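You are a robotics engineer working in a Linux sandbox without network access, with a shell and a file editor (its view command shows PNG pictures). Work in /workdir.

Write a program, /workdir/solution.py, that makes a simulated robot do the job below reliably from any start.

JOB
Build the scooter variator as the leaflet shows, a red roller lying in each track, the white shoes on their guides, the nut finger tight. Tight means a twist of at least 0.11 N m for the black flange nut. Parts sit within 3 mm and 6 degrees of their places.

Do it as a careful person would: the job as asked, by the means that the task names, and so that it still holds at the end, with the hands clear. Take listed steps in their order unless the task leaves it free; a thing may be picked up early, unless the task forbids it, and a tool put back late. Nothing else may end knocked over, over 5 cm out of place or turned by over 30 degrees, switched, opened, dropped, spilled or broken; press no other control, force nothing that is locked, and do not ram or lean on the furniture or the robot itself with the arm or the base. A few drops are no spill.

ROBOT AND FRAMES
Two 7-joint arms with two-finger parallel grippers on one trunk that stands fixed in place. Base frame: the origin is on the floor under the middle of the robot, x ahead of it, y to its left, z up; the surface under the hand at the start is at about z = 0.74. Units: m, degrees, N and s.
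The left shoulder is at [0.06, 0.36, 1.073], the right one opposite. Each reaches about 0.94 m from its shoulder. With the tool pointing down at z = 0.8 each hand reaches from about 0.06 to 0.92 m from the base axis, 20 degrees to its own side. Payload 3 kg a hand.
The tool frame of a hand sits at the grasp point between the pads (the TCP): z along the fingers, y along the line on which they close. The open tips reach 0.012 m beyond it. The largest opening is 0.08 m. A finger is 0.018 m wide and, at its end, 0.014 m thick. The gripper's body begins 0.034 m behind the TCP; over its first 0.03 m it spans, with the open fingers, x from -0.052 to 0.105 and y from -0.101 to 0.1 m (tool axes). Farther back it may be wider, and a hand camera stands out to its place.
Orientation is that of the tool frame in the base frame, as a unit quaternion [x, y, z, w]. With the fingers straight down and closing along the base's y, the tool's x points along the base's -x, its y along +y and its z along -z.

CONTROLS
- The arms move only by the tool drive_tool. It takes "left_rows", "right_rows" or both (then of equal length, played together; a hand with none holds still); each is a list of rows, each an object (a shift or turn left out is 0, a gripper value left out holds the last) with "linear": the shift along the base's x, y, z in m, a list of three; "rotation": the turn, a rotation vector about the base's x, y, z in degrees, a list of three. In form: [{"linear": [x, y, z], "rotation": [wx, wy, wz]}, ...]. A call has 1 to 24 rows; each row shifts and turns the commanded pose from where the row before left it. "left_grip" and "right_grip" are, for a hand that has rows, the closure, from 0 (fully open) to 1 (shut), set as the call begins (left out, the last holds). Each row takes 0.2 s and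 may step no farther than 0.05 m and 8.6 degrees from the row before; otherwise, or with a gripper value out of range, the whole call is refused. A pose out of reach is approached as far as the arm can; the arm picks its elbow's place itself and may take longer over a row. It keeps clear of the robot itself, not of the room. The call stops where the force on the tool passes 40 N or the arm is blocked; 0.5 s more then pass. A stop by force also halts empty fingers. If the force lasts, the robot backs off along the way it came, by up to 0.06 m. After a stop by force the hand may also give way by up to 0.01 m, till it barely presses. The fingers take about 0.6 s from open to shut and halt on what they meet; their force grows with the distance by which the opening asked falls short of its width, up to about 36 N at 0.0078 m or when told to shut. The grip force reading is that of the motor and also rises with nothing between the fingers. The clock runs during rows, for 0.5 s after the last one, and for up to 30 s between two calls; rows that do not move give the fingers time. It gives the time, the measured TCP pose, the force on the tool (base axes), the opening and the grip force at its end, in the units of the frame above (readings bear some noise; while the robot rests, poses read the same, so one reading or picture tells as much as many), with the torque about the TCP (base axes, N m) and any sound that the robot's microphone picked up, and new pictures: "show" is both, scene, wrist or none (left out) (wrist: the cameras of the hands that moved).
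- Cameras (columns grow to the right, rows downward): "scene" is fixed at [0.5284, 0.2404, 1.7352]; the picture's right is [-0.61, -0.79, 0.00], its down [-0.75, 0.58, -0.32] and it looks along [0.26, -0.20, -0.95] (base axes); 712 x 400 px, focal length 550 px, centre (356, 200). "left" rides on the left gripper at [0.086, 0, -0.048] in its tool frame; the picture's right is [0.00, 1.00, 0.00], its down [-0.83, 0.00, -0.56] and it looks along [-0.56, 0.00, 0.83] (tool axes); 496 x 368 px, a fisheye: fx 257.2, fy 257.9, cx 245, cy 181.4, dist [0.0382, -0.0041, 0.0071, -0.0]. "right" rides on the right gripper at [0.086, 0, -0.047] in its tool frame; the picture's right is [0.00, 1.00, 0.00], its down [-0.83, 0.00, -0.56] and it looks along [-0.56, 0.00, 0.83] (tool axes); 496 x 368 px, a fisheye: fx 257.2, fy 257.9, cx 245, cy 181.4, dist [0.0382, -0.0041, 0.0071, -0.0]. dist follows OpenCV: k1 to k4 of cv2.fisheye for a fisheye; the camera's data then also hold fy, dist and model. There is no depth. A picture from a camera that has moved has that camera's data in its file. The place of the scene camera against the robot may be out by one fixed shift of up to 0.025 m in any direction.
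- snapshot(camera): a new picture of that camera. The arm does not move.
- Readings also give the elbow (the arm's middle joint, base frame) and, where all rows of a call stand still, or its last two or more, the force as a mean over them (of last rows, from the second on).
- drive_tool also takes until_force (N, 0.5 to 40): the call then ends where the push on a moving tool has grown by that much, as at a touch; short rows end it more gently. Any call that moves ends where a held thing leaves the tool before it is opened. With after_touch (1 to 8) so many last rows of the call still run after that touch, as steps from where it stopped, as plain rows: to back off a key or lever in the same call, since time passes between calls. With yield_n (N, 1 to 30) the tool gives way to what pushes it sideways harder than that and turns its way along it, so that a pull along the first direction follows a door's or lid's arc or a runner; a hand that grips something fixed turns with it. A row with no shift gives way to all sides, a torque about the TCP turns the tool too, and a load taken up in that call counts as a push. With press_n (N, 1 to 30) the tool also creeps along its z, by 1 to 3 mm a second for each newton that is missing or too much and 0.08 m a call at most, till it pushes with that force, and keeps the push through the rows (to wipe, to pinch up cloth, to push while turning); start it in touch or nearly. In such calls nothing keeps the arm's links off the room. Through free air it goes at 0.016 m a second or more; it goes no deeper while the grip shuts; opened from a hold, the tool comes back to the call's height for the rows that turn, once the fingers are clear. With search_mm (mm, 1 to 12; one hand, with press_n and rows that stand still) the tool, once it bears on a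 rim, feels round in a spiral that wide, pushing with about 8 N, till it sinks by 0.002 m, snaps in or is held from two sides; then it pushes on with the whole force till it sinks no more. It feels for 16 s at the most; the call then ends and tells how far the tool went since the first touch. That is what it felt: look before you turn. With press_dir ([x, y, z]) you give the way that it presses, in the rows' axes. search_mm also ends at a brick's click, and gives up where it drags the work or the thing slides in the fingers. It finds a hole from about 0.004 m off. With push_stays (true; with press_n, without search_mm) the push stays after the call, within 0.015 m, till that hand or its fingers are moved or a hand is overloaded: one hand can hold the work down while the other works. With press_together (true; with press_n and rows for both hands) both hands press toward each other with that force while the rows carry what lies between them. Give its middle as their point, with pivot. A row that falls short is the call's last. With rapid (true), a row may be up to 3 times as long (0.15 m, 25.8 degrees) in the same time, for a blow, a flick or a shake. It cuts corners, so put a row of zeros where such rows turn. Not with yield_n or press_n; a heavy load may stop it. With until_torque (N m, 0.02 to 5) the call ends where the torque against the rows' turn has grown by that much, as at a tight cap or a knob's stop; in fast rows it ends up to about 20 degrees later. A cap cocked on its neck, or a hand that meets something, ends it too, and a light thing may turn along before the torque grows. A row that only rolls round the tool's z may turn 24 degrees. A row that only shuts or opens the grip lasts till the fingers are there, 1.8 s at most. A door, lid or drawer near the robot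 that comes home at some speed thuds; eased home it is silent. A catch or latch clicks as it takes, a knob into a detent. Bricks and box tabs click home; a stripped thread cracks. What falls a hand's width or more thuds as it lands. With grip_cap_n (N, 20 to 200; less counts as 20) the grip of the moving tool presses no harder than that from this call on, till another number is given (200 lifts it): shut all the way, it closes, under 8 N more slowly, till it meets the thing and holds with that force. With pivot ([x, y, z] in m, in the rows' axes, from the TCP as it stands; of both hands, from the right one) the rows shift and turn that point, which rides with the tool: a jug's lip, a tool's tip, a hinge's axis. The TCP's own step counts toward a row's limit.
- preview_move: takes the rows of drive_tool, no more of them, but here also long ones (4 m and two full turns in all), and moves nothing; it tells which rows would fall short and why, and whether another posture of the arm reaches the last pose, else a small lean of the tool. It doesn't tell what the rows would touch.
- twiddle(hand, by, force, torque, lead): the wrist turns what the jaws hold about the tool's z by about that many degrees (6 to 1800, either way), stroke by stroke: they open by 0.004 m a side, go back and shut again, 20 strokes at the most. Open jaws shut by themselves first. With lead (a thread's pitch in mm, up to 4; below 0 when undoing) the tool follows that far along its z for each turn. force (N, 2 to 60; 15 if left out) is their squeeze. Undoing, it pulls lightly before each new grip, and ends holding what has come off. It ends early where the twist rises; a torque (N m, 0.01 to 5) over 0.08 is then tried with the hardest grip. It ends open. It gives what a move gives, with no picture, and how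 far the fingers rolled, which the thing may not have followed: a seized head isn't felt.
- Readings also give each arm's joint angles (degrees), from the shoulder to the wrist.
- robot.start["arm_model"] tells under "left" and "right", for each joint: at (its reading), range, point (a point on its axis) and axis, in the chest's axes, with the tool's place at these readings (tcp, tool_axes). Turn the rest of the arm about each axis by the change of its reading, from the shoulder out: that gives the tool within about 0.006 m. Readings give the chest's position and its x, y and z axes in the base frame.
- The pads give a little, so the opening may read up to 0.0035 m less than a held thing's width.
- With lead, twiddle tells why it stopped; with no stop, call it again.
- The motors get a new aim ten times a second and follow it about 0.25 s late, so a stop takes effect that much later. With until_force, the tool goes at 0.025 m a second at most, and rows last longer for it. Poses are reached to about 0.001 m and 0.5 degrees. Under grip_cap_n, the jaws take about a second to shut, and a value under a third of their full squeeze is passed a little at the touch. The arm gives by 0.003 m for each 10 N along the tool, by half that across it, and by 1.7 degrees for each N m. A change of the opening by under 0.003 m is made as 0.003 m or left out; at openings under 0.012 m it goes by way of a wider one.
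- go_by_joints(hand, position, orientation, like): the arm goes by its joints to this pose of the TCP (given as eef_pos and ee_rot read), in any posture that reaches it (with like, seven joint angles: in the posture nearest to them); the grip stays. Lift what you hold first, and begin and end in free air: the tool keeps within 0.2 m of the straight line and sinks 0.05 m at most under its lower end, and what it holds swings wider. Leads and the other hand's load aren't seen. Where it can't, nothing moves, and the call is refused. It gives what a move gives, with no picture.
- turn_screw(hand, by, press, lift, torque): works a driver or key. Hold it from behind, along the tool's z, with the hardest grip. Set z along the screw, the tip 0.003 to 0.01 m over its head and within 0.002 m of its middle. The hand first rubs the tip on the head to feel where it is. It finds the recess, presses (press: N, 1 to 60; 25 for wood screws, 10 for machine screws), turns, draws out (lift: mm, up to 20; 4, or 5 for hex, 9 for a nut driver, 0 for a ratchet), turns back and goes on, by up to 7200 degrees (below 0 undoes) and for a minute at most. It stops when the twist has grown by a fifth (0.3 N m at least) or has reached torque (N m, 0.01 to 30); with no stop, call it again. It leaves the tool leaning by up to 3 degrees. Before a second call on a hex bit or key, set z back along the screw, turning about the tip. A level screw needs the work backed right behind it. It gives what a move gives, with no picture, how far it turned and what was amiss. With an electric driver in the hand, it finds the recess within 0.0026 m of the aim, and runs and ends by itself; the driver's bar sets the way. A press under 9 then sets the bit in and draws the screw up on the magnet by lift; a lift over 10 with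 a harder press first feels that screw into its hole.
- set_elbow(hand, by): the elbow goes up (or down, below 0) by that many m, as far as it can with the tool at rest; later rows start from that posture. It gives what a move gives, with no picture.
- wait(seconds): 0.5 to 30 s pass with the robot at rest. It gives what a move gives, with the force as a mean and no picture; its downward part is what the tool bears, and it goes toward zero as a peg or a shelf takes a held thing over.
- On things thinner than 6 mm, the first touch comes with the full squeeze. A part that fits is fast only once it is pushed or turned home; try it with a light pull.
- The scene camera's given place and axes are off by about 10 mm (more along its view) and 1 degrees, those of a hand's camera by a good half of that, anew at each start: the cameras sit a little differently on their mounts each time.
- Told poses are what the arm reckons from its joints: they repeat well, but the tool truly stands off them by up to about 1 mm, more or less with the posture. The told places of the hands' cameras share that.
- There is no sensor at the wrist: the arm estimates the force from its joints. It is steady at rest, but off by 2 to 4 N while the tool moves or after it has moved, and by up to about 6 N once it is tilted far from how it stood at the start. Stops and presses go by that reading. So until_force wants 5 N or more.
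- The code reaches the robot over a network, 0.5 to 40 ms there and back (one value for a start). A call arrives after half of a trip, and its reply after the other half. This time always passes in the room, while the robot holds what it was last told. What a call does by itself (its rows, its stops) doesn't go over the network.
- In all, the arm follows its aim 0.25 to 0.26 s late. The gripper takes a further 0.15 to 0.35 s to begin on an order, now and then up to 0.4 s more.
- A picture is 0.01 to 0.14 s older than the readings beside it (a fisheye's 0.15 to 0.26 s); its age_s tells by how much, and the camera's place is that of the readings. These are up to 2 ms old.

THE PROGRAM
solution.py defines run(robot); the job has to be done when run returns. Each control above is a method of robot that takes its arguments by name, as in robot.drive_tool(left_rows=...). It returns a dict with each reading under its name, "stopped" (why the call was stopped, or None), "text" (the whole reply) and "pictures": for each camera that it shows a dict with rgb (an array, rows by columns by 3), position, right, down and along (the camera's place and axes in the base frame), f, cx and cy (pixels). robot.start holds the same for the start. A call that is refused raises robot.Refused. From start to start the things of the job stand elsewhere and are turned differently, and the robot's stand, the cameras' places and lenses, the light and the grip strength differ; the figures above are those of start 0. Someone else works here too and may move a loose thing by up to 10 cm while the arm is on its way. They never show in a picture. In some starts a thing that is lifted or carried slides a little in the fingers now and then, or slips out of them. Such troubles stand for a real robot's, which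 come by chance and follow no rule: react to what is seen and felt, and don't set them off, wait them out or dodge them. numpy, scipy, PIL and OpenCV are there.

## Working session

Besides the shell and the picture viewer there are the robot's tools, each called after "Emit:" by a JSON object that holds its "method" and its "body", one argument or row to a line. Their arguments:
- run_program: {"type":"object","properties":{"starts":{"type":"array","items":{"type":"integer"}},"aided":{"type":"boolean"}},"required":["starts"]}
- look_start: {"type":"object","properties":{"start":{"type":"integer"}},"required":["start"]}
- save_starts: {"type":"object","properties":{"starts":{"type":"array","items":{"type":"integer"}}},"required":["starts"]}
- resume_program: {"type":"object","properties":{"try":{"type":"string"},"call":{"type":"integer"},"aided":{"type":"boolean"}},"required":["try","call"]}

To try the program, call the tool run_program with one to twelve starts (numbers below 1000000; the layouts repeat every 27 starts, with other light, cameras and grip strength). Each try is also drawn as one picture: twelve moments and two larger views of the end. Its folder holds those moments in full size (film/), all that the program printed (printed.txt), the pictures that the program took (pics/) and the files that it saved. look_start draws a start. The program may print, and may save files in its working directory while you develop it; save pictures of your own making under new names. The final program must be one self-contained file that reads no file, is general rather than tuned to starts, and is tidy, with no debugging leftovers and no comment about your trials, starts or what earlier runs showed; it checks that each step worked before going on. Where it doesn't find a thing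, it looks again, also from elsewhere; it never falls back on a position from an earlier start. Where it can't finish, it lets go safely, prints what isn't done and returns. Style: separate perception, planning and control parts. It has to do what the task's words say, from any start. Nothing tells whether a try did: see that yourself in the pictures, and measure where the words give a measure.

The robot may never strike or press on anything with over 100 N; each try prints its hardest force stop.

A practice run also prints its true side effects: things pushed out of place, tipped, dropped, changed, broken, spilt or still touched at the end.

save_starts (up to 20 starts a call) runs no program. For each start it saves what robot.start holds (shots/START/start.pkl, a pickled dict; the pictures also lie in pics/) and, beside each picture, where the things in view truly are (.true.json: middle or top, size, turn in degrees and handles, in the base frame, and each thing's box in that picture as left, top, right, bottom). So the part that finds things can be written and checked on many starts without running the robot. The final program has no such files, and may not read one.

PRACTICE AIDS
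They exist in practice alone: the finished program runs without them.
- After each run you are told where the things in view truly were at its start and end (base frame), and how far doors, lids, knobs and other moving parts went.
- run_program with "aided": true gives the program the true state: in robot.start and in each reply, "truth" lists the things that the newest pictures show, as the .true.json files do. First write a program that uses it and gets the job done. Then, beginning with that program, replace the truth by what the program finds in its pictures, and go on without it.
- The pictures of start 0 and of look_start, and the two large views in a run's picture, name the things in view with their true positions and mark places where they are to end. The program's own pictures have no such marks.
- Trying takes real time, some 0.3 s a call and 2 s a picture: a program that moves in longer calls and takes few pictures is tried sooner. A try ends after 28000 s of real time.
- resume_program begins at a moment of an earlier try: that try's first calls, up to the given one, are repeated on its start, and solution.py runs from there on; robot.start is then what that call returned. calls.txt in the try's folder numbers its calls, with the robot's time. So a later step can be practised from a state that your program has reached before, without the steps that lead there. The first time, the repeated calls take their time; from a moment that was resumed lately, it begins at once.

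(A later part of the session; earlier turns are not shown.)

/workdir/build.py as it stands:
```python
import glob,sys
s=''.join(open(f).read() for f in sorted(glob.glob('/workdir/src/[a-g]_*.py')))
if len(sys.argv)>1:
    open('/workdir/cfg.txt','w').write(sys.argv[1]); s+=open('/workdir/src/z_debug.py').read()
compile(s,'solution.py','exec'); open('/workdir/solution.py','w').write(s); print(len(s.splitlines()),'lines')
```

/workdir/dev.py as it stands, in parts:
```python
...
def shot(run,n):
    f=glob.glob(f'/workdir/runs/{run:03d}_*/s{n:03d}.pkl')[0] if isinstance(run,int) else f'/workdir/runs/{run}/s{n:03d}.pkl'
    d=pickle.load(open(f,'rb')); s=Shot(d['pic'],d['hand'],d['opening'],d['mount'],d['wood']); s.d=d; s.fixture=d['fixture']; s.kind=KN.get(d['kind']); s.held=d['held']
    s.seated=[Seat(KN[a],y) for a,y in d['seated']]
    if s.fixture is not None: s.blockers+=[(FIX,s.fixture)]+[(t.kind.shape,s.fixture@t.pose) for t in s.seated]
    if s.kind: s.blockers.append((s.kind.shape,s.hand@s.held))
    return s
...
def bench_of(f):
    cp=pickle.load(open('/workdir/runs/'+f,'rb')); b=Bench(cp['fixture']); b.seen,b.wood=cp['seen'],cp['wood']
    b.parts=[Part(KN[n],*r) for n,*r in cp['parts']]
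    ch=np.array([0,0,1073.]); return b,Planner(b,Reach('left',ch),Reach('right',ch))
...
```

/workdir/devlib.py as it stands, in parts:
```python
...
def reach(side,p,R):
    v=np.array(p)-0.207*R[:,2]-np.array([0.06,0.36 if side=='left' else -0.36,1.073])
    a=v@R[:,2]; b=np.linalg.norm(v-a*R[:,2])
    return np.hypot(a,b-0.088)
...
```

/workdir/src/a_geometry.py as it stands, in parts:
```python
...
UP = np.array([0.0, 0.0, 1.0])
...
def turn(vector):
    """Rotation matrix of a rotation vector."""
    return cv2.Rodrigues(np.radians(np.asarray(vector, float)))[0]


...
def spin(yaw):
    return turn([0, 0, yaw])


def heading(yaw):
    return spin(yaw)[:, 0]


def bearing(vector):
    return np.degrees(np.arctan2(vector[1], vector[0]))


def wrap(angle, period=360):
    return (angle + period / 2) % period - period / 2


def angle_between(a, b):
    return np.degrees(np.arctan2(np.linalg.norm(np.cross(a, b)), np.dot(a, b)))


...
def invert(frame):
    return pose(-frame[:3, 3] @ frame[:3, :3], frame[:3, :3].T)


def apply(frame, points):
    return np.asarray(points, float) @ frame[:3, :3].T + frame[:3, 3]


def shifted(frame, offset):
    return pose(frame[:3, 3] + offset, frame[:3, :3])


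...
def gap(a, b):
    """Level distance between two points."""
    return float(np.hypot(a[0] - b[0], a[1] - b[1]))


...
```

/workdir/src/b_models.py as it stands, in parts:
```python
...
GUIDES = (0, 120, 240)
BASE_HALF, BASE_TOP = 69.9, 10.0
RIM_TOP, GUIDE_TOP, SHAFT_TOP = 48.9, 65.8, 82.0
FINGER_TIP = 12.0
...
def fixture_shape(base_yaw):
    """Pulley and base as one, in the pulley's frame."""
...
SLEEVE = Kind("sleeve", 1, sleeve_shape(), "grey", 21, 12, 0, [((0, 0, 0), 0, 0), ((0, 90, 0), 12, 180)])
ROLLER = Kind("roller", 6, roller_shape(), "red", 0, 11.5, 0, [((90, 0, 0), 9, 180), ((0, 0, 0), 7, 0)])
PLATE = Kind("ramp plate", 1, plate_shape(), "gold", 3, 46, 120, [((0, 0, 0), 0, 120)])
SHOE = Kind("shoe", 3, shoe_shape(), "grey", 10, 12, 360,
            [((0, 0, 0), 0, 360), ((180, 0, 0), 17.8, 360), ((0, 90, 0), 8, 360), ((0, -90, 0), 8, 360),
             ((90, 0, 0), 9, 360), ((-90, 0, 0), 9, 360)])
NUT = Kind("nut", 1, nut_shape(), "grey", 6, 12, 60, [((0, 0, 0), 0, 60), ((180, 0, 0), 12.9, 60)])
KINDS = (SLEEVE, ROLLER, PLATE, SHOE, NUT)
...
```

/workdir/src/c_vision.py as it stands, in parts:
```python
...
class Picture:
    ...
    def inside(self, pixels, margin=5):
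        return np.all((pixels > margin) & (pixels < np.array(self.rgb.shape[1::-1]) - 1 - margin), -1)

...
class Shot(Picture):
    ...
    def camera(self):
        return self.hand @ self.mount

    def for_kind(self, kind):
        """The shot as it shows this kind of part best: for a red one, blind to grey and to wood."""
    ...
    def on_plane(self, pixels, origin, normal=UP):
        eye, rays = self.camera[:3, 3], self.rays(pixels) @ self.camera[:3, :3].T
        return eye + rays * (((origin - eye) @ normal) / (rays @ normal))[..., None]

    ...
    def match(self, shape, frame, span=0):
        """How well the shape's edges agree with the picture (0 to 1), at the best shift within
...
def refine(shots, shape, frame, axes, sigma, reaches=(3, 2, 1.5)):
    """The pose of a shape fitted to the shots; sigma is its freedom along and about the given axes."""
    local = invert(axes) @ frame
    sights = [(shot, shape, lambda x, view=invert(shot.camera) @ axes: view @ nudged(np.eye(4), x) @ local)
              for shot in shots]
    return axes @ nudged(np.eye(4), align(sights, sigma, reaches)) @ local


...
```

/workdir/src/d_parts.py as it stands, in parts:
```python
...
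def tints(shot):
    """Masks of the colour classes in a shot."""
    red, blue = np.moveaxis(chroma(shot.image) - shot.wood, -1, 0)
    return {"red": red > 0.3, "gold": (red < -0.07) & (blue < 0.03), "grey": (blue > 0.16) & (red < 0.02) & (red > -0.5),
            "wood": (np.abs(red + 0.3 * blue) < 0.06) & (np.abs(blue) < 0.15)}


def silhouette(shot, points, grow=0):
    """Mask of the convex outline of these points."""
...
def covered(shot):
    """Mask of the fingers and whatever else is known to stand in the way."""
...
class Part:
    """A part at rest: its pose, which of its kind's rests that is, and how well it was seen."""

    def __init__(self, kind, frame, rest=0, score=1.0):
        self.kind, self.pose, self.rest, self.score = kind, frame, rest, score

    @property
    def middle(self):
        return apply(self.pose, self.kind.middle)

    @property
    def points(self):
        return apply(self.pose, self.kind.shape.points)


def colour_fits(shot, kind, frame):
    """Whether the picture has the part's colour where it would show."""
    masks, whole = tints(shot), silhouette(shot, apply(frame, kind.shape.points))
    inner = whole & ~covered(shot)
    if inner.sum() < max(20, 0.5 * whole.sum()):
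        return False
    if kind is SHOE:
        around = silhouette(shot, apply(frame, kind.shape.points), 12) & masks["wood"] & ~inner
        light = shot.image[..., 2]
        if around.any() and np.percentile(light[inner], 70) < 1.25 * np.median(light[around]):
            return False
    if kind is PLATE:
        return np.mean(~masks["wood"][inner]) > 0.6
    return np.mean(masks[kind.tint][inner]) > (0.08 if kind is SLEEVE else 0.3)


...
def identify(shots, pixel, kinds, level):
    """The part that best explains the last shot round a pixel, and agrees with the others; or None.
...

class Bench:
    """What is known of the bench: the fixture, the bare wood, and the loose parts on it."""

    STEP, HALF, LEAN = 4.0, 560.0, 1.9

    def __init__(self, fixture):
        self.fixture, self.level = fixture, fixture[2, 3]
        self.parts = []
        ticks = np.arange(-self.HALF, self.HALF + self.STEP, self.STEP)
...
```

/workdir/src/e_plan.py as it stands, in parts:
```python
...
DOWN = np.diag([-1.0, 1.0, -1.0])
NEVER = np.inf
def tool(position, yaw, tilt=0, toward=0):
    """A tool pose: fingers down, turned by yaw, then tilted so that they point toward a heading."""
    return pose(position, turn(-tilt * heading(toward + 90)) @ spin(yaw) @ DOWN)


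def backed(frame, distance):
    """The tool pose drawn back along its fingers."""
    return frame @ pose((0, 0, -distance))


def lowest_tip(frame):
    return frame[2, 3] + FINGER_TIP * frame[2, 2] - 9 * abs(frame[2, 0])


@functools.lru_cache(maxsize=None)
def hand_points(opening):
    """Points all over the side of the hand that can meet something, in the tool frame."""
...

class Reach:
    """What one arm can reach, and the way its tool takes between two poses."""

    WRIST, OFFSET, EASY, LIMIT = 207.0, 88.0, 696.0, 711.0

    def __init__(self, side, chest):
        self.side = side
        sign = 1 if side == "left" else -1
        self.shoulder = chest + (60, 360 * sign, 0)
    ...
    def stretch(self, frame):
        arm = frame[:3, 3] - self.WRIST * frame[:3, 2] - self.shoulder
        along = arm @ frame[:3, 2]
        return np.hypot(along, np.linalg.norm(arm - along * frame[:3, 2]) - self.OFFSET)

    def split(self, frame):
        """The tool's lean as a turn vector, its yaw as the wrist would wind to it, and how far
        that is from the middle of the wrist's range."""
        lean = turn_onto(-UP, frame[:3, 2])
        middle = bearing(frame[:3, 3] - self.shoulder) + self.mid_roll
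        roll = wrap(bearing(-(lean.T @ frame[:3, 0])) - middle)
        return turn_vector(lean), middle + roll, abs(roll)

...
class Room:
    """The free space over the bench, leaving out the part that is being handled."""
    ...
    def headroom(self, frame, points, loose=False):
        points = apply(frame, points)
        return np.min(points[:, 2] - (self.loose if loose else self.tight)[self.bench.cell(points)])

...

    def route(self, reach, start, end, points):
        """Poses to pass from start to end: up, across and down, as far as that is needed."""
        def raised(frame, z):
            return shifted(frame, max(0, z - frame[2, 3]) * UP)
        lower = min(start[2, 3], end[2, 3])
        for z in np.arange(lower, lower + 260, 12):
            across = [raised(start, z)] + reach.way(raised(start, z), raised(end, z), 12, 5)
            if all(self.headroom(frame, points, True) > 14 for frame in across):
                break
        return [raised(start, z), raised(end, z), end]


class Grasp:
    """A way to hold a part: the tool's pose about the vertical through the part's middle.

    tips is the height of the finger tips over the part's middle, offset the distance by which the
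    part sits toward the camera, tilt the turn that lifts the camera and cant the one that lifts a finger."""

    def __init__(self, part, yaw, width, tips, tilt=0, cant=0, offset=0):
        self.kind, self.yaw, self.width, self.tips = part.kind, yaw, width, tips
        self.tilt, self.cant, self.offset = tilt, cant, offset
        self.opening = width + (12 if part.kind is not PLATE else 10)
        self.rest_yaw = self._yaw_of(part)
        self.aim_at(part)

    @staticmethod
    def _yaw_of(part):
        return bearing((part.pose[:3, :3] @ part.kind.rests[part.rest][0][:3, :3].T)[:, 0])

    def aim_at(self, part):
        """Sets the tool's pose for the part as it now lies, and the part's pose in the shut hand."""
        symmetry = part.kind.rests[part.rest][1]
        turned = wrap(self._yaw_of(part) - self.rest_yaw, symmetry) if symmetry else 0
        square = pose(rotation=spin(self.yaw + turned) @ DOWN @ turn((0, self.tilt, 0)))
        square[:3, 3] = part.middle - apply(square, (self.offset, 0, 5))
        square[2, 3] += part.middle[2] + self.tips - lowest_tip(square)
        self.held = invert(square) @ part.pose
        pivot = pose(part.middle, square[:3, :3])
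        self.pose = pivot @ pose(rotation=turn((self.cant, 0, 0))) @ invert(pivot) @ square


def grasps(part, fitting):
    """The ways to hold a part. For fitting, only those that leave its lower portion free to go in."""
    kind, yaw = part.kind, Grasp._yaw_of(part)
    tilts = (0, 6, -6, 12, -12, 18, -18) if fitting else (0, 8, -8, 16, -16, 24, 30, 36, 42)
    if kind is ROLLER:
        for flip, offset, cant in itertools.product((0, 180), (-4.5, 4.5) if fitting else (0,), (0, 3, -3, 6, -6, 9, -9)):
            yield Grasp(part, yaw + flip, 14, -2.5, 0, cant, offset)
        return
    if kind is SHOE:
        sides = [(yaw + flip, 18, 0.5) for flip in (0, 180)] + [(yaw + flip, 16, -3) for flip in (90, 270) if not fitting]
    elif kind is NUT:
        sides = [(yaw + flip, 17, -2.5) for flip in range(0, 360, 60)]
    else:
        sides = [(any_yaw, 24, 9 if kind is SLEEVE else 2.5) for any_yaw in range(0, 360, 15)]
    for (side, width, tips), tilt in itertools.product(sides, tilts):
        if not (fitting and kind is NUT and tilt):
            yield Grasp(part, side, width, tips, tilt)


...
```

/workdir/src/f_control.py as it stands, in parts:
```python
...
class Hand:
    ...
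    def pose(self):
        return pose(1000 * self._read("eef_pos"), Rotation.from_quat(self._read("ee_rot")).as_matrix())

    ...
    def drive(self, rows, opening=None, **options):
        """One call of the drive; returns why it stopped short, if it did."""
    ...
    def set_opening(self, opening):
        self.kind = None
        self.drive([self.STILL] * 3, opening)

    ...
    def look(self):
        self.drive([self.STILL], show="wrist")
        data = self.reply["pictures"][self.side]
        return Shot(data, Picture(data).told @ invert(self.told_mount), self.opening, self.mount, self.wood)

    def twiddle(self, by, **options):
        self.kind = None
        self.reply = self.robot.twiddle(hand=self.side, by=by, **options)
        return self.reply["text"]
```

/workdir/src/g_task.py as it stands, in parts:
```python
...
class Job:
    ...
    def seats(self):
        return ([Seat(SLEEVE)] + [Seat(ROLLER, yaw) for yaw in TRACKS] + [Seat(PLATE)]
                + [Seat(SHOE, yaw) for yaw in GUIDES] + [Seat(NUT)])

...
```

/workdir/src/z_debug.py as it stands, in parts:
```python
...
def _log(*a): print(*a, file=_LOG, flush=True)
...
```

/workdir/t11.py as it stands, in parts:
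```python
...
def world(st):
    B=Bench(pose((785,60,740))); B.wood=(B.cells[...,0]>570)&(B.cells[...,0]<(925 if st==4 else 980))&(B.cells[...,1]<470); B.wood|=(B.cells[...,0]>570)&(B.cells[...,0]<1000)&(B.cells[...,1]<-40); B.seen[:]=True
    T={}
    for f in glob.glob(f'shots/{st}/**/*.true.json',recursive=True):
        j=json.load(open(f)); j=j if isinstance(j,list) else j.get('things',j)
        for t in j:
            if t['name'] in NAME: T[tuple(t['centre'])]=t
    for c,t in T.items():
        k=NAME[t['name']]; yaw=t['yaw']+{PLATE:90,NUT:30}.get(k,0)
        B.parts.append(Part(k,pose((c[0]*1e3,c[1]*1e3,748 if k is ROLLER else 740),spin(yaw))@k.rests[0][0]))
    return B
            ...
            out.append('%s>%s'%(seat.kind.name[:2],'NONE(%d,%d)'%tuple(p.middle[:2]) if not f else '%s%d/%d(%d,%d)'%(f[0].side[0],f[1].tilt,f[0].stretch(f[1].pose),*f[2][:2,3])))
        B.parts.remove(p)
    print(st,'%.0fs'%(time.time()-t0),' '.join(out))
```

```bash
cd /workdir; grep -v '^  #' runs/014_start0/log.txt | cut -c1-1800
```

```text
rest yaw -190.4 z 826.7 M [-0.02, -0.03, 0.03] w 27.7 0.1
TEXT clock: 688.7 | left_eef_pos: [0.7844, 0.0599, 0.8267] | left_ee_rot: [0.996, -0.091, 0.009, 0.004] | left_force: [-0.2, -0.9, -1.8] | left_mean force: [-0.17, -0.97, -1.74] | left_moment: [-0.02, -0.03, 0.03] | left_gripper_width: 0.0277 | left_gripper_force: 0.1 | left_joint angles: [-130.2, -76.6, 122.3, 54.7, 59.8, 72.0, -186.9] | left_elbow: [0.3178, 0.1629, 1.103] | right_eef_pos: [0.5003, -0.42, 1.0] | right_ee_rot: [-0.003, 1.0, 0.001, 0.002] | right_force: [-1.1, -0.2, -2.1] | right_mean force: [-1.09, -0.21, -2.12] | right_moment: [-0.04, -0.16, -0.04] | right_gripper_width: 0.0283 | right_gripper_force: 0.0 | right_joint angles: [-17.4, -12.4, 9.5, 143.7, 2.9,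 48.4, -10.2] | right_elbow: [0.075, -0.3498, 1.3989] | left joints allow a turn about the tool's z of: [20.0, -300.0] | chest position: [0.0, -0.0001, 1.073] | chest axes: [[1.0, 0.0, 0.0], [0.0, 1.0, 0.0], [0.0, 0.0, 1.0]] ['stopped', 'text', 'clock', 'left_eef_pos', 'left_ee_rot', 'left_force', 'left_mean force', 'left_moment', 'left_gripper_width', 'left_gripper_force', 'left_joint angles', 'left_elbow', 'right_eef_pos', 'right_ee_rot', 'right_force', 'right_mean force', 'right_moment', 'right_gripper_width', 'right_gripper_force', 'right_joint angles', 'right_elbow', "left joints allow a turn about the tool's z of", 'chest position', 'chest axes', 'truth', 'pictures']
TEXT clock: 720.8 | left_eef_pos: [0.785, 0.06, 0.8257] | left_ee_rot: [0.187, 0.982, 0.0, 0.008] | left_force: [-1.7, -0.6, -1.5] | left_mean force: [-1.74, -0.7, -1.45] | left_moment: [0.01, -0.26, 0.1] | left_gripper_width: 0.0267 | left_gripper_force: 0.1 | left_joint angles: [-128.2, -81.9, 112.3, 53.2, 69.9, 76.6, -19.2] | left_elbow: [0.3162, 0.158, 1.0861] | right_eef_pos: [0.5003, -0.42, 1.0] | right_ee_rot: [-0.003, 1.0, 0.001, 0.002] | right_force: [-2.1, 1.0, -1.8] | right_mean force: [-2.09, 0.99, -1.82] | right_moment: [-0.11, -0.11, -0.02] | right_gripper_width: 0.0283 | right_gripper_force: 0.0 | right_joint angles: [-17.3, -12.4, 9.5, 143.7, 2.8, 48.4, -10.2] | right_elbow: [0.075, -0.3498, 1.3989] | chest position: [0.0, -0.0001, 1.073] | chest axes: [[1.0, 0.0, 0.0], [0.0, 1.0, 0.0], [0.0, 0.0, 1.0]] | fingers rolled: 185.0 | strokes: 4 | stopped: the twist at the wrist rose to the torque asked for ['stopped', 'text', 'clock', 'left_eef_pos', 'left_ee_rot', 'left_force', 'left_mean force', 'left_moment', 'left_gripper_width', 'left_gripper_force', 'left_joint angles', 'left_elbow', 'right_eef_pos',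 'right_ee_rot', 'right_force', 'right_mean force', 'right_moment', 'right_gripper_width', 'right_gripper_force', 'right_joint angles', 'right_elbow', 'chest position', 'chest axes', 'fingers rolled', 'strokes', 'truth', 'pictures']
after yaw -21.6 z 825.7 M [0.01, -0.26, 0.1] w 26.7 0.1
rest yaw -21.6 z 825.7 M [-0.01, -0.27, 0.1] w 26.7 0.2
shut yaw -21.6 z 825.7 M [-0.05, -0.2, 0.11] w 16.4 35.5
step yaw -20.6 z 825.7 M [-0.06, -0.25, -0.01] w 16.4 36.0
step yaw -19.1 z 825.7 M [-0.12, -0.27, -0.11] w 16.4 35.9
step yaw -17.6 z 825.7 M [0.09, -0.11, -0.09] w 16.4 36.3
step yaw -16.0 z 825.7 M [-0.25, 0.03, -0.01] w 16.4 35.5
step yaw -14.5 z 825.7 M [0.01, -0.06, -0.12] w 16.4 35.5
step yaw -13.0 z 825.7 M [-0.08, -0.03, -0.02] w 16.4 36.3
step yaw -11.4 z 825.7 M [0.03, -0.07, -0.01] w 16.4 35.9
step yaw -9.9 z 825.7 M [-0.11, -0.07, -0.06] w 16.4 36.4
step yaw -8.3 z 825.7 M [-0.11, -0.03, -0.13] w 16.4 36.2
step yaw -6.9 z 825.7 M [-0.02, 0.09, -0.23] w 16.4 35.8
step yaw -5.4 z 825.7 M [0.03, -0.17, -0.11] w 16.4 35.9
step yaw -3.7 z 825.8 M [0.05, -0.18, -0.08] w 16.4 36.1
step yaw -2.3 z 825.8 M [0.03, -0.23, -0.07] w 16.4 36.2
step yaw -0.8 z 825.8 M [-0.02, -0.25, -0.04] w 16.4 36.0
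step yaw 5.2 z 825.8 M [-0.11, 0.02, 0.04] w 16.4 36.0
step yaw 11.4 z 825.8 M [-0.19, -0.02, -0.12] w 16.4 35.9
step yaw 17.4 z 825.8 M [-0.07, -0.27, 0.02] w 16.4 36.3
step yaw 23.4 z 825.8 M [-0.03, -0.07, 0.03] w 16.4 35.9
step yaw 29.1 z 825.9 M [-0.16, 0.03, -0.03] w 16.4 36.0
step yaw 35.0 z 825.9 M [0.01, -0.19, -0.12] w 16.4 35.8
step yaw 32.4 z 825.9 M [-0.14, -0.22, 0.08] w 16.4 36.3
step yaw 29.4 z 825.8 M [0.06, -0.2, -0.19] w 16.4 36.3
step yaw 26.2 z 825.8 M [0.0, 0.03, -0.04] w 16.4 35.5
step yaw 23.5 z 825.8 M [-0.06, -0.09, 0.04] w 16.4 36.7
step yaw 20.3 z 825.8 M [-0.16, -0.16, 0.03] w 16.4 35.9
step yaw 17.2 z 825.8 M [-0.16, -0.12, 0.03] w 16.4 36.1
step yaw 14.4 z 825.8 M [-0.11, -0.2, -0.1] w 16.4 35.9
step yaw 11.1 z 825.8 M [-0.28, -0.13, 0.01] w 16.4 36.4
step yaw 8.4 z 825.8 M [-0.11, 0.14, 0.08] w 16.4 36.2
step yaw 5.3 z 825.8 M [-0.04, 0.09, 0.01] w 16.4 36.1
step yaw 2.3 z 825.7 M [-0.08, -0.01, 0.09] w 16.4 35.9
step yaw -0.3 z 825.7 M [-0.07, 0.0, 0.07] w 16.4 36.1
step yaw -3.4 z 825.7 M [0.03, -0.17, -0.04] w 16.4 35.9
step yaw -6.4 z 825.7 M [-0.06, -0.06, -0.04] w 16.4 35.7
step yaw -9.4 z 825.7 M [-0.16, -0.07, 0.12] w 16.4 35.9
step yaw -12.5 z 825.7 M [-0.25, -0.27, 0.14] w 16.4 36.0
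step yaw -15.4 z 825.7 M [-0.11, -0.14, 0.05] w 16.4 37.1
step yaw -18.6 z 825.7 M [-0.06, 0.04, 0.1] w 16.4 35.9
step yaw -21.5 z 825.7 M [0.03, -0.21, 0.23] w 16.4 36.4
step yaw -24.3 z 825.6 M [-0.2, -0.01, 0.11] w 16.4 35.8
step yaw -27.2 z 825.6 M [-0.25, -0.24, 0.25] w 16.4 36.0
step yaw -30.1 z 825.6 M [-0.07, -0.28, 0.13] w 16.4 36.0
step yaw -33.1 z 825.6 M [-0.23, -0.14, 0.41] w 16.5 35.6
TEXT clock: 774.6 | left_eef_pos: [0.7849, 0.06, 0.8256] | left_ee_rot: [0.286, 0.958, -0.003, 0.008] | left_force: [-2.1, -0.4, -0.6] | left_mean force: [-0.03, -0.02, -1.33] | left_moment: [-0.07, -0.22, 0.27] | left_gripper_width: 0.0165 | left_gripper_force: 36.2 | left_joint angles: [-128.5, -81.4, 113.2, 53.3, 69.3, 76.3, -30.9] | left_elbow: [0.3171, 0.1591, 1.0881] | right_eef_pos: [0.5003, -0.42, 1.0] | right_ee_rot: [-0.003, 1.0, 0.001, 0.002] | right_force: [-1.9, 0.9, -1.8] | right_mean force: [-1.97, 1.04, -1.8] | right_moment: [-0.08, -0.1, -0.04] | right_gripper_width: 0.0283 | right_gripper_force: 0.1 | right_joint angles: [-17.3, -12.4, 9.5, 143.7, 2.8, 48.4, -10.2] | right_elbow: [0.075, -0.3498, 1.3989] | left joints allow a turn about the tool's z of: [180.0, -150.0] | chest position: [0.0, -0.0001, 1.073] | chest axes: [[1.0, 0.0, 0.0], [0.0, 1.0, 0.0], [0.0, 0.0, 1.0]] ['stopped', 'text', 'clock', 'left_eef_pos', 'left_ee_rot', 'left_force', 'left_mean force', 'left_moment', 'left_gripper_width', 'left_gripper_force', 'left_joint angles', 'left_elbow', 'right_eef_pos', 'right_ee_rot', 'right_force', 'right_mean force', 'right_moment', 'right_gripper_width', 'right_gripper_force', 'right_joint angles', 'right_elbow', "left joints allow a turn about the tool's z of", 'chest position', 'chest axes', 'truth', 'pictures']
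open yaw -33.7 z 825.6 M [-0.11, -0.14, 0.02] w 28.6 0.1
end; real time 58
```

```bash
cd /workdir; cat > hook2.py <<'E'
def hook(job):
    def run():
        h=job.fitter; R=job.robot
        def mz(): return h.reply['left_moment'][2]
        def measure(a):
            h.drive([h.STILL]*4); m0=mz()
            h.drive([h.STILL]*5,0); w=h.opening; m1=mz()
            h.drive([{'rotation':[0,0,-a/3]}]*3+[h.STILL]*3); m2=mz()
            h.drive([h.STILL]*4); m3=mz(); y=h.reach.split(h.pose)[1]
            h.set_opening(26); m4=mz(); h.drive([h.STILL]*4); m5=mz()
            _log('measure',a,'w %.1f yaw %.1f %.1f'%(w,y,h.reach.split(h.pose)[1]),m0,m1,m2,m3,m4,m5,'=> %.2f'%(m3-m5), h.reply.get('sound'))
        def tw(t):
            h.twiddle(1800,force=20,torque=t,lead=1.25); r=h.reply
            _log('twiddle',t,r['fingers rolled'],r['strokes'],r['stopped'],r.get('sound'),'yaw %.1f'%h.reach.split(h.pose)[1],[k for k in r if not k.startswith(('left','right','chest'))])
            job.look(h); _log([t['yaw'] for t in h.reply['truth'] if 'flange' in t['name']])
        measure(3); measure(3)
        tw(0.3)
        for k in range(4): measure(3)
        job.look(h); _log([t['yaw'] for t in h.reply['truth'] if 'flange' in t['name']])
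        tw(0.5); measure(3); tw(0.9); measure(3)
    job.run=run
E
python build.py "{'cp':'runs/012_start0/cp302.pkl','hook':'hook2.py'}"
```

```text
1553 lines
```

Emit:
{"method": "resume_program", "body": {
  "try": "013_start0",
  "call": 341,
  "aided": true
}}

```text
start 0: the program ran to its end; ended at 873 s after 57 calls; force stops 0; side effects: none; picture: runs/015_start0/film.png
truly, at the start (base frame, m): pulley sleeve middle [0.665, -0.001, 0.761], turned -65.0 degrees; ramp plate middle [0.869, -0.165, 0.747], turned -63.0 degrees; red roller weight middle [0.755, 0.38, 0.757], turned -90.0 degrees; red roller weight middle [0.755, 0.33, 0.757], turned -90.0 degrees; red roller weight middle [0.755, 0.28, 0.757], turned -90.0 degrees; red roller weight middle [0.855, 0.38, 0.757], turned -90.0 degrees; red roller weight middle [0.848, 0.33, 0.757], turned -90.0 degrees; red roller weight middle [0.855, 0.28, 0.757], turned -90.0 degrees; white guide shoe middle [0.679, -0.193, 0.749], turned -14.0 degrees; white guide shoe middle [0.664, -0.239, 0.749], turned 26.0 degrees; white guide shoe middle [0.741, -0.312, 0.749], turned 25.0 degrees; black flange nut middle [0.91, -0.28, 0.746], turned -77.0 degrees
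truly, at the end (base frame, m): ramp plate middle [0.785, 0.06, 0.801], turned -92.0 degrees; white guide shoe middle [0.825, 0.059, 0.799], turned 0.0 degrees; white guide shoe middle [0.765, 0.026, 0.799], turned -120.0 degrees; white guide shoe middle [0.765, 0.095, 0.799], turned 120.0 degrees; black flange nut middle [0.785, 0.06, 0.815], turned -4.0 degrees; leaflet middle [1.078, 0.134, 0.873], turned -91.0 degrees; black damper rubber middle [0.685, -0.492, 0.754], turned -90.0 degrees; black damper rubber middle [0.685, -0.577, 0.754], turned -90.0 degrees; black damper rubber middle [0.81, -0.492, 0.754], turned -90.0 degrees; black damper rubber middle [0.81, -0.577, 0.754], turned -90.0 degrees
```

```bash
cd /workdir; grep -v '^  #' runs/015_start0/log.txt | cut -c1-400
```

```text
measure 3 w 16.4 yaw -193.2 -193.3 0.04 0.04 -0.03 -0.03 -0.04 -0.04 => 0.01 None
measure 3 w 16.4 yaw -196.4 -196.4 -0.05 -0.06 -0.05 -0.05 -0.05 -0.03 => -0.02 None
twiddle 0.3 363.0 6 the twist at the wrist rose to the torque asked for None yaw -40.9 ['stopped', 'text', 'clock', 'fingers rolled', 'strokes', 'truth', 'pictures']
[-1.0]
measure 3 w 17.4 yaw -43.7 -43.7 0.16 0.37 0.3 0.2 0.1 0.13 => 0.07 None
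measure 3 w 17.6 yaw -46.4 -46.9 0.11 0.3 0.21 0.2 -0.04 -0.02 => 0.22 None
measure 3 w 17.9 yaw -49.7 -49.7 0.0 0.06 0.17 0.15 0.0 -0.03 => 0.18 None
measure 3 w 18.1 yaw -52.8 -52.8 0.0 0.09 0.23 0.18 0.02 0.04 => 0.14 None
[-3.0]
twiddle 0.5 161.0 4 the twist at the wrist rose to the torque asked for None yaw -35.1 ['stopped', 'text', 'clock', 'fingers rolled', 'strokes', 'truth', 'pictures']
[-3.0]
measure 3 w 16.5 yaw -37.6 -38.1 0.05 0.26 0.33 0.24 0.0 -0.01 => 0.25 None
twiddle 0.9 290.0 4 it turns too hard, or the strokes slip, at about 0.74 N m None yaw -166.6 ['stopped', 'text', 'clock', 'fingers rolled', 'strokes', 'truth', 'pictures']
[-4.0]
measure 3 w 17.8 yaw -169.1 -169.7 -0.1 0.01 0.18 0.19 0.03 0.03 => 0.16 None
end; real time 94
```

```bash
cd /workdir; cp -r src src_v1; python - <<'E'
p='src/b_models.py'; s=open(p).read()
s=s.replace("RIM_TOP, GUIDE_TOP, SHAFT_TOP = 48.9, 65.8, 82.0","RIM_TOP, PLATE_TOP, GUIDE_TOP, SHAFT_TOP = 48.9, 57.0, 65.8, 82.0")
open(p,'w').write(s)

p='src/d_parts.py'; s=open(p).read()
s=s.replace('''    if kind is SHOE:
        around = silhouette(shot, apply(frame, kind.shape.points), 12) & masks["wood"] & ~inner
        light = shot.image[..., 2]
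        if around.any() and np.percentile(light[inner], 70) < 1.25 * np.median(light[around]):
            return False
''','''    around = silhouette(shot, apply(frame, kind.shape.points), 12) & masks["wood"] & ~inner
    if around.any():
        light = shot.image / np.median(shot.image[around], 0)
        if kind is SHOE and np.percentile(light[inner][:, 2], 70) < 1.25:
            return False
        if kind is NUT and np.percentile(light[inner][:, 0], 75) > 0.55:
            return False
''')
a=s.index('class Bench:')
s=s[:a]+'''def on_seat(shots, kind, frame):
    """The part that should be at this pose, refitted to the shots."""
    shots = [shot.for_kind(kind) for shot in shots]
    frame = refine(shots, kind.shape, frame, pose(apply(frame, kind.middle)), [0.6, 0.6, 0.6, 0.7, 0.7, 2])
    scores = [score for score, _ in (shot.match(kind.shape, frame) for shot in shots) if score is not None]
    return Part(kind, frame, score=np.mean(scores) if scores else 0.0)


class Bench:
    """What is known of the bench: the fixture, the bare wood, the loose parts and the filled seats."""

    STEP, HALF, LEAN = 4.0, 560.0, 1.9

    def __init__(self, fixture, base):
        self.fixture, self.base, self.level = fixture, base, fixture[2, 3]
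        self.shape = fixture_shape(bearing((invert(fixture) @ base)[:3, 0]))
        self.parts, self.seated = [], []
        ticks = np.arange(-self.HALF, self.HALF + self.STEP, self.STEP)
        self.cells = fixture[:3, 3] + np.stack([*np.meshgrid(ticks, ticks, indexing="ij"), np.zeros((len(ticks),) * 2)], -1)
        self.seen = np.zeros(self.cells.shape[:2], bool)
        self.wood = np.zeros(self.cells.shape[:2], bool)

    def cell(self, points):
        index = np.rint((np.asarray(points)[..., :2] - self.cells[0, 0, :2]) / self.STEP).astype(int)
        return tuple(np.moveaxis(np.clip(index, 0, len(self.cells) - 1), -1, 0))

    def distances(self, point):
        return np.linalg.norm(self.cells[..., :2] - point[:2], axis=-1)

    def of_kind(self, kind):
        return [part for part in self.parts if part.kind is kind]

    def top(self):
        """The cells of the bench top: those within the outline of all the wood seen."""
        mask = np.zeros(self.wood.shape, np.uint8)
        if self.wood.any():
            cv2.fillConvexPoly(mask, cv2.convexHull(cv2.findNonZero(self.wood.astype(np.uint8))), 1)
        return mask > 0

    def under(self, part):
        """The cells that a part hides, or may hide in a slanting view."""
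        return self.top() & (self.distances(part.middle) < part.kind.radius + 20)

    def take(self, part):
        """Notes that a part has been lifted off."""
        self.parts.remove(part)
        self.wood |= self.under(part)

    def add(self, part):
        """Notes a part, unless one that was seen better stands in its place."""
        rivals = [other for other in self.parts
                  if gap(other.middle, part.middle) < 0.6 * (other.kind.radius + part.kind.radius)]
        if all(part.score > other.score for other in rivals):
            self.parts = [other for other in self.parts if other not in rivals] + [part]

    def observe(self, shot):
        """Takes in a shot: maps the wood, forgets the parts that are gone and looks for new ones."""
        masks, hidden = tints(shot), covered(shot).copy()
        self._map(shot, masks["wood"], hidden)
        for part in sorted(self.parts, key=lambda part: np.linalg.norm(part.middle - shot.camera[:3, 3])):
            outline = silhouette(shot, part.points)
            in_view = shot.inside(shot.pixels(part.points)).all() and (outline & hidden).sum() < 0.1 * outline.sum()
            if in_view and self._sharpness(shot, part.middle) > 0.6 and not colour_fits(shot, part.kind, part.pose):
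                self.parts.remove(part)
            else:
                hidden |= silhouette(shot, part.points, 3)
        for tint in ("gold", "red", "grey"):
            self._search(shot, masks[tint] & ~hidden, [kind for kind in KINDS if kind.tint == tint])

    @staticmethod
    def _sharpness(shot, point):
        """Pixels to the mm at a point."""
        return shot.focal[0] / np.linalg.norm(point - shot.camera[:3, 3])

    def _map(self, shot, wood, hidden):
        pixels = shot.pixels(self.cells)
        rays = self.cells - shot.camera[:3, 3]
        fresh = shot.inside(pixels, 3) & (-rays[..., 2] > 0.4 * np.linalg.norm(rays, axis=-1))
        columns, rows = np.rint(pixels[fresh]).astype(int).T
        bare = np.zeros_like(fresh)
        bare[fresh] = (wood & ~hidden)[rows, columns]
        fresh[fresh] = ~hidden[rows, columns]
        count, labels, stats, _ = cv2.connectedComponentsWithStats(
            cv2.morphologyEx(bare.astype(np.uint8), cv2.MORPH_OPEN, np.ones((3, 3))))
        self.wood |= (labels > 0) & (stats[labels, cv2.CC_STAT_AREA] > (90 / self.STEP) ** 2)
        self.seen |= fresh

    def _search(self, shot, left, kinds):
        top = self.top() & (self.distances(self.fixture[:3, 3]) < self.HALF - 40)
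        while True:
            count, labels, stats, centres = cv2.connectedComponentsWithStats(left.astype(np.uint8))
            label = 1 + np.argmax(stats[1:, cv2.CC_STAT_AREA]) if count > 1 else 0
            if label == 0 or stats[label, cv2.CC_STAT_AREA] < 15:
                return
            place = shot.on_plane(centres[label], (self.level + 10) * UP)
            sharpness = self._sharpness(shot, place)
            area = stats[label, cv2.CC_STAT_AREA] / sharpness ** 2
            likely = [kind for kind in kinds if 0.3 < area / kind.radius ** 2 < 10]
            part = None
            if likely and sharpness > 0.6 and place[2] < shot.camera[2, 3] and top[self.cell(place)] and self._amid_wood(place):
                part = identify([shot], centres[label], likely, self.level)
            taken = silhouette(shot, part.points, 3) if part else False
            left &= ~(taken if np.sum(taken & (labels == label)) >= 15 else labels == label)
            if part and top[self.cell(part.middle)]:
                self.add(part)

    def _amid_wood(self, place):
        ring = place + np.array([radius * heading(yaw) for radius in (30, 55) for yaw in range(0, 360, 20)])
        return self.wood[self.cell(ring)].sum() > 0.3 * self.seen[self.cell(ring)].sum()

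    def _fixture_heights(self):
        radius = self.distances(self.fixture[:3, 3])
        to_guide = np.min([self.distances(apply(self.fixture, 44 * heading(yaw))) for yaw in GUIDES], 0)
        to_edge = np.abs(apply(invert(self.base), self.cells)[..., :2]).max(-1) - BASE_HALF
        deck = PLATE_TOP + 1 if any(seat.kind is PLATE for seat in self.seated) else RIM_TOP
        return np.select([radius < 16, to_guide < 15, radius < 55, to_edge < 3],
                         [SHAFT_TOP, GUIDE_TOP + 3, deck, BASE_TOP + 7], 0.0)

    def heights(self, without=None):
        """Per cell, the height above the bench that the hand has to clear. Whatever stands behind
        the bare wood is taken for a leaflet that leans back."""
        known = self._fixture_heights()
        explained = known > 0
        for part in self.parts:
            points, distance = part.points, self.distances(part.middle)
            spread = np.linalg.norm(points[:, :2] - part.middle[:2], axis=1)
            explained |= distance < spread.max() + 20
            for within in (16, np.inf) if part is not without else ():
                ring = (spread < within) & (spread > (0 if within == 16 else 16))
                if ring.any():
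                    known = np.maximum(known, (points[ring, 2].max() + 2 - self.level) * (distance < spread[ring].max() + 1))
        foreign = (self.seen & self.top() & ~self.wood & ~explained).astype(np.uint8)
        foreign = cv2.morphologyEx(foreign, cv2.MORPH_OPEN, np.ones((6, 6)))
        back = np.where(self.wood | explained, self.cells[..., 0], -np.inf).max(0)
        back = np.where(back > self.fixture[0, 3] + BASE_HALF, back, np.inf)
        back = sliding_window_view(np.pad(back, 2, "edge"), 5).min(-1)
        behind = self.cells[..., 0] - back
        return np.maximum(known, np.where(behind > 0, 12 + self.LEAN * behind, 35.0 * foreign))
'''
open(p,'w').write(s)

p='src/e_plan.py'; s=open(p).read()
a=s.index('    def route(self')
s=s[:a]+'''    def route(self, reach, start, end, points):
        """Poses to pass from start to end, no higher over the bench than it takes to clear all."""
        way = [start] + reach.way(start, end, 12, 5)
        levels = np.array([frame[2, 3] + 14 - self.headroom(frame, points, True) for frame in way])
        levels = np.maximum(levels, min(start[2, 3], end[2, 3]))
        apart = np.abs(np.subtract.outer(np.arange(len(way)), np.arange(len(way))))
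        levels[[0, -1]] = np.maximum(levels[[0, -1]], (start[2, 3], end[2, 3]))
        levels = (levels - 14 * np.maximum(apart - 3, 0)).max(1)
        raised = [shifted(frame, (level - frame[2, 3]) * UP) for frame, level in zip(way, levels)]
        return raised[:-1:3] + [raised[-1], end]


class Grasp:
    """A way to hold a part: the tool's pose about the vertical through the part's middle.

    tips is the height of the finger tips over the part's middle, offset the distance by which the
    part sits toward the camera, and tilt the turn that lifts the camera. cant lifts one finger and
    skew turns both about the vertical; the part gives way to these two as the fingers shut."""

    def __init__(self, part, yaw, width, tips, tilt=0, offset=0, cant=0, skew=0):
        self.kind, self.yaw, self.width, self.tips = part.kind, yaw, width, tips
        self.tilt, self.offset, self.cant, self.skew = tilt, offset, cant, skew
        self.opening = width + 12 + round(abs(skew) / 4)
        self.awkwardness = abs(tilt) / 12 + abs(cant) / 4 + abs(skew) / 6
        self.part_yaw = part.yaw
        self.aim_at(part)

    def aim_at(self, part):
        """Sets the tool's pose for the part as it now lies, and the part's pose in the shut hand."""
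        symmetry = part.kind.rests[part.rest][1]
        turned = wrap(part.yaw - self.part_yaw, symmetry) if symmetry else 0
        square = pose(rotation=spin(self.yaw + turned) @ DOWN @ turn((0, self.tilt, 0)))
        square[:3, 3] = part.middle - apply(square, (self.offset, 0, 5))
        square[2, 3] += part.middle[2] + self.tips - lowest_tip(square)
        self.held = invert(square) @ part.pose
        give = spin(self.skew) @ turn(self.cant * square[:3, 0])
        self.pose = pose(part.middle, give) @ pose(-part.middle) @ square


def grasps(part, fitting):
    """The ways to hold a part. For fitting, only those that leave its lower portion free to go in."""
    kind, yaw = part.kind, part.yaw
    tilts = (0, 6, -6, 12, -12, 18, -18) if fitting else (0, 8, -8, 16, -16, 24, 30, 36, 42)
    skews = (0,) if fitting else (0, 10, -10, 20, -20)
    if kind is ROLLER:
        offsets = (-4.5, 4.5) if fitting else (0,)
        for flip, offset, cant in itertools.product((0, 180), offsets, (0, 3, -3, 6, -6, 9, -9)):
            yield Grasp(part, yaw + flip, 14, -2.5, 0, offset, cant)
        return
    if kind is SHOE:
        sides = [(yaw + flip, 18, 0.5) for flip in (0, 180)] + [(yaw + flip, 16, -3) for flip in (90, 270) if not fitting]
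    elif kind is NUT:
        sides = [(yaw + flip, 17, -2) for flip in range(0, 360, 60)]
        tilts, skews = (0,) if fitting else tilts, skews[:3]
    else:
        sides, skews = [(any_yaw, 24, 9 if kind is SLEEVE else 2.5) for any_yaw in range(0, 360, 10)], (0,)
    for (side, width, tips), tilt, skew in itertools.product(sides, tilts, skews):
        yield Grasp(part, side, width, tips, tilt, skew=skew)


class Seat:
    """A part's place in the variator, in the pulley's frame.

    entry is the height over the seat at which the part is clear of the rest, floor the lowest
    level to which the finger tips may go there."""

    TRACK_FINGERS = 23.0

    def __init__(self, kind, yaw=0):
        self.kind, self.yaw = kind, yaw
        position, rotation, self.entry, self.floor = {
            SLEEVE: ((0, 0, 12), (0, 0, 0), SHAFT_TOP - 12, 47.0),
            ROLLER: ((26.0, 0, 38.0), (90, 0, 0), 20.0, 46.3),
            PLATE: ((0, 0, 54), (0, 0, 0), SHAFT_TOP - 54, 0.0),
            SHOE: ((40.1, 0, 50.3), (0, 0, 0), GUIDE_TOP - 50.3, 0.0),
            NUT: ((0, 0, 69), (0, 0, 0), SHAFT_TOP - 69, 0.0)}[kind]
        self.pose = pose(rotation=spin(yaw)) @ pose(position, turn(rotation))

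    def equals(self):
        """The turns of the part, in its own frame, that leave it just as well seated."""
        if self.kind is ROLLER:
            return [turn((flip, 0, 0)) @ spin(yaw) for flip in (0, 180) for yaw in range(0, 360, 3)]
        return [spin(yaw) for yaw in range(0, 360, self.kind.period or 15)]

    def tool_pose(self, fixture, equal, held, height=0):
        """The tool pose that holds the part at a height over the seat, as far as the fingers may go down.
        Over a track, the fingers keep between the shaft and the guides."""
        frame = pose(height * UP) @ self.pose @ pose(rotation=equal) @ invert(held)
        frame[2, 3] += max(0, self.floor - lowest_tip(frame))
        if self.kind is ROLLER:
            frame[:3, 3] += (self.TRACK_FINGERS - apply(frame, (0, 0, 9)) @ heading(self.yaw)) * heading(self.yaw)
        return fixture @ frame

    def cost(self, fixture, frame, held):
        """How ill a tool pose suits this seat."""
        local = invert(fixture @ pose(rotation=spin(self.yaw))) @ frame
        tilt = angle_between(local[:3, 2], -UP)
        if self.kind is ROLLER:
            return tilt / 5 + 0.5 * (local[0, 0] < 0) if tilt < 10 and 25.7 < (local @ held)[0, 3] < 33 else NEVER
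        if self.kind is NUT and (tilt > 2 or gap(local[:3, 3], (0, 0)) > 2):
            return NEVER
        if self.kind is SHOE:
            return 3.0 * (local[0, 0] < 0)
        return 0.5 * (1 + frame[0, 0])


class Planner:
    """Chooses viewpoints, grasps, and places to set a part down within the fitting hand's reach."""

    def __init__(self, bench, fitter, helper):
        self.bench, self.fitter, self.helper = bench, fitter, helper

    def viewpoint(self, reach, here, mount, target, distance):
        """(cost, tool pose) from which the camera looks steeply down on a target."""
        room, best = Room(self.bench), (NEVER, None)
        for yaw, tilt in itertools.product(range(0, 360, 20), (34, 22, 10)):
            frame = pose(rotation=spin(yaw) @ DOWN @ turn((0, tilt, 0)))
            frame[:3, 3] = target - apply(frame @ mount, (0, 0, distance))
            frame[2, 3] += max(0, 16 - room.headroom(frame, hand_points(80), True))
            cost = (reach.cost(frame) + (34 - tilt) / 8 + abs(reach.split(frame)[1] - reach.split(here)[1]) / 200
                    + np.linalg.norm(frame[:3, 3] - here[:3, 3]) / 400)
            if cost < best[0]:
                best = cost, frame
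        return best

    @staticmethod
    def pick_cost(reach, room, grasp):
        cost = reach.cost(grasp.pose) + grasp.awkwardness
        if cost < NEVER:
            cost += max(room.cost(backed(grasp.pose, back), hand_points(grasp.opening)) for back in (0, 12, 24))
        return cost

    def picks(self, reach, room, part, fitting):
        """(cost, grasp) for all grasps that this arm can make, best first."""
        found = [(self.pick_cost(reach, room, grasp), grasp) for grasp in grasps(part, fitting)]
        return sorted((item for item in found if item[0] < NEVER), key=lambda item: item[0])

    def seating(self, room, seat, held):
        """(cost, equal): the best of the seat's equal turns for a part held this way."""
        fixture, best = self.bench.fixture, (NEVER, None)
        for equal in seat.equals():
            frame = seat.tool_pose(fixture, equal, held)
            cost = seat.cost(fixture, frame, held)
            if cost < best[0]:
                cost += self.fitter.cost(frame)
            if cost < best[0]:
                cost += room.cost(frame, BODY)
            if cost < best[0]:
                best = cost, equal
        return best

    def fitting(self, part, seat, room=None):
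        """(cost, grasp) with which the fitting hand can take the part straight to its seat."""
        room, best = room or Room(self.bench, part), (NEVER, None)
        if part.rest == 0:
            for cost, grasp in self.picks(self.fitter, room, part, True)[:24]:
                if cost < best[0]:
                    cost += self.seating(room, seat, grasp.held)[0]
                if cost < best[0]:
                    best = cost, grasp
        return best

    def spots(self, room, part):
        """(cost, place) for free places on the bench within the fitting hand's reach, best first."""
        bench = self.bench
        bare = (bench.wood | bench.under(part)) & (room.tight < bench.level + 1)
        margin = cv2.distanceTransform(bare.astype(np.uint8), cv2.DIST_L2, 5) * bench.STEP - part.kind.radius
        found = [(gap(place, part.middle) / 150 + max(0, 45 - free) / 20, place)
                 for place, free in zip(bench.cells[::4, ::4].reshape(-1, 3), margin[::4, ::4].ravel())
                 if free > 12 and self.fitter.stretch(tool(place + 15 * UP, 0)) < Reach.EASY]
        return sorted(found, key=lambda item: item[0])

    def landing(self, room, part, seat, holds):
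        """(reach, grasp, pose): the best of these holds (cost, reach, grasp), and where to set the
        part down with it so that it can be fitted from there; or None."""
        best = NEVER, None
        for (way_cost, place), yaw in itertools.product(self.spots(room, part), (0, 40, -40, 90, -90, 180)):
            goal, options = pose(place, spin(yaw + part.yaw)) @ part.kind.rests[0][0], []
            for cost, reach, grasp in holds:
                cost, frame = cost + way_cost + abs(yaw) / 90, goal @ invert(grasp.held)
                if cost + 1 < best[0]:
                    cost += reach.cost(frame)
                if cost + 1 < best[0]:
                    options.append((cost + room.cost(frame, hand_points(grasp.opening)), reach, grasp))
            cost, reach, grasp = min(options, key=lambda item: item[0], default=(NEVER, None, None))
            if cost + 1 < best[0]:
                cost += self.fitting(Part(part.kind, goal), seat, room)[0]
                if cost < best[0]:
                    best = cost, (reach, grasp, goal)
        return best[1]

    def ferrying(self, part, seat):
        """(reach, grasp, pose): which arm moves a part that can't be fitted from where it lies, how, and to where."""
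        room, holds = Room(self.bench, part), {}
        for reach in (self.helper, self.fitter):
            for cost, grasp in self.picks(reach, room, part, False):
                holds.setdefault((reach.side, grasp.tilt, grasp.width), (cost, reach, grasp))
        return self.landing(room, part, seat, sorted(holds.values(), key=lambda item: item[0])[:8])
'''
a=s.index('@functools.lru_cache(maxsize=None)\ndef hand_points'); b=s.index('class Reach:')
s=s[:a]+'''def lattice(xs, ys, zs):
    return np.array(list(itertools.product(xs, ys, zs)), float)


BODY = np.vstack([lattice(np.linspace(-52, 105, 20), np.linspace(-101, 101, 25), [-34]),
                  lattice([-52, 105], np.linspace(-101, 101, 13), [-64, -94]),
                  lattice(np.linspace(-52, 105, 10), [-101, 101], [-64, -94])])


@functools.lru_cache(maxsize=None)
def hand_points(opening):
    """Points all over the side of the hand that can meet something, in the tool frame."""
    sections = (9, 0, 14.5, FINGER_TIP), (9, 0, 14.5, -4), (10, 14, 24, -6), (12, 24, 31, -16)
    return np.vstack([BODY] + [lattice(np.linspace(-x, x, 5), side * (opening / 2 + np.linspace(inner, outer, 4)), [z])
                               for (x, inner, outer, z), side in itertools.product(sections, (-1, 1))])


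'''+s[b:]
open(p,'w').write(s)

p='src/d_parts.py'; s=open(p).read()
s=s.replace('''    @property
    def points(self):
        return apply(self.pose, self.kind.shape.points)
''','''    @property
    def points(self):
        return apply(self.pose, self.kind.shape.points)

    @property
    def yaw(self):
        return bearing((self.pose[:3, :3] @ self.kind.rests[self.rest][0][:3, :3].T)[:, 0])
''')
open(p,'w').write(s)
E
sed -i 's/B=Bench(pose((785,60,740)))/B=Bench(pose((785,60,740)),pose((785,60,740)))/; s/        B.parts.remove(p)/        B.parts.remove(p); B.seated.append(seat)/' t11.py
sed -i "s/b=Bench(cp\['fixture'\])/b=Bench(cp['fixture'],cp.get('base',cp['fixture']))/" dev.py
python t11.py
```

```text
0 5s sl:0.4 ro:1.9 ro:0.0 ro:0.0 ro:0.8 ro:3.8 ro:3.9 ra>r24/695(657,-84) sh:4.2 sh>r0/538(625,-164) sh>r0/603(641,-148) nu>r30/695(657,-132)
1 5s sl>r0/663(657,-36) ro:1.9 ro:1.1 ro:1.5 ro:1.6 ro:4.3 ro:2.3 ra>r42/701(689,220) sh:1.2 sh>r0/593(657,-132) sh>r0/534(625,-164) nu>r0/669(657,-132)
2 5s sl:0.5 ro:1.9 ro:0.0 ro:0.0 ro:1.5 ro:3.8 ro:4.2 ra>r-8/696(657,-84) sh>r0/591(657,-132) sh>r0/645(689,-84) sh>r0/632(641,-148) nu>r0/581(641,-148)
3 5s sl:0.4 ro:1.9 ro:0.0 ro:0.0 ro:1.5 ro:3.8 ro:3.9 ra>r-8/690(641,-52) sh:1.2 sh:0.5 sh>r0/574(641,-148) nu>r42/699(689,-84)
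4 5s sl:0.4 ro:1.9 ro:0.0 ro:0.0 ro:3.5 ro:5.8 ro:6.5 ra>r24/693(641,-36) sh:1.2 sh>r0/662(689,-84) sh>r0/494(625,-164) nu>r0/625(641,-148)
5 5s sl:0.5 ro:1.9 ro:0.0 ro:0.0 ro:1.5 ro:3.8 ro:3.9 ra>r24/696(689,-84) sh:1.2 sh>r0/604(657,-132) sh>r0/651(657,-132) nu>r0/696(657,-132)
6 5s sl:0.4 ro:1.9 ro:0.0 ro:0.0 ro:1.5 ro:3.8 ro:3.8 ra>r-16/690(641,-20) sh:1.2 sh>r0/662(657,-132) sh>r0/574(641,-148) nu>r-16/697(657,-132)
7 5s sl:0.4 ro:1.9 ro:0.0 ro:0.0 ro:1.5 ro:3.8 ro:3.9 ra>r-8/693(641,-52) sh:1.2 sh>r0/560(641,-148) sh>r-16/680(657,-132) nu>r0/664(657,-132)
8 5s sl:5.3 ro:1.9 ro:0.0 ro:0.0 ro:1.5 ro:3.8 ro:3.9 ra>r24/691(673,220) sh:1.2 sh>r0/647(689,-84) sh>r0/570(641,-148) nu>r-16/692(657,-132)
9 5s sl:0.4 ro:1.9 ro:0.0 ro:0.0 ro:1.5 ro:3.8 ro:3.9 ra>r-16/700(673,-100) sh:3.0 sh>r30/691(673,-100) sh>r0/656(689,-84) nu>r0/677(657,-132)
10 4s sl:0.4 ro:1.9 ro:0.0 ro:0.0 ro:1.5 ro:3.8 ro:3.9 ra>r42/708(689,220) sh:1.2 sh:2.2 sh>r0/542(641,-148) nu>r0/602(657,-132)
11 6s sl:0.4 ro:1.9 ro:0.0 ro:0.0 ro:1.5 ro:3.8 ro:3.9 ra>r-16/684(657,-100) sh>r0/634(657,-132) sh>r0/700(689,-84) sh>r0/554(625,-164) nu>r30/695(705,-68)
12 5s sl:0.5 ro:1.9 ro:0.0 ro:0.0 ro:1.5 ro:3.8 ro:3.9 ra>r30/696(657,-84) sh>r0/685(673,-68) sh>r0/592(657,-132) sh>r-8/683(657,-132) nu>r0/688(673,-100)
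13 6s sl:0.4 ro:1.9 ro:1.1 ro:1.5 ro:1.6 ro:4.3 ro:2.3 ra>r16/697(657,-68) sh:1.2 sh>r0/639(689,-84) sh>r0/592(641,-148) nu>r30/688(705,-68)
```

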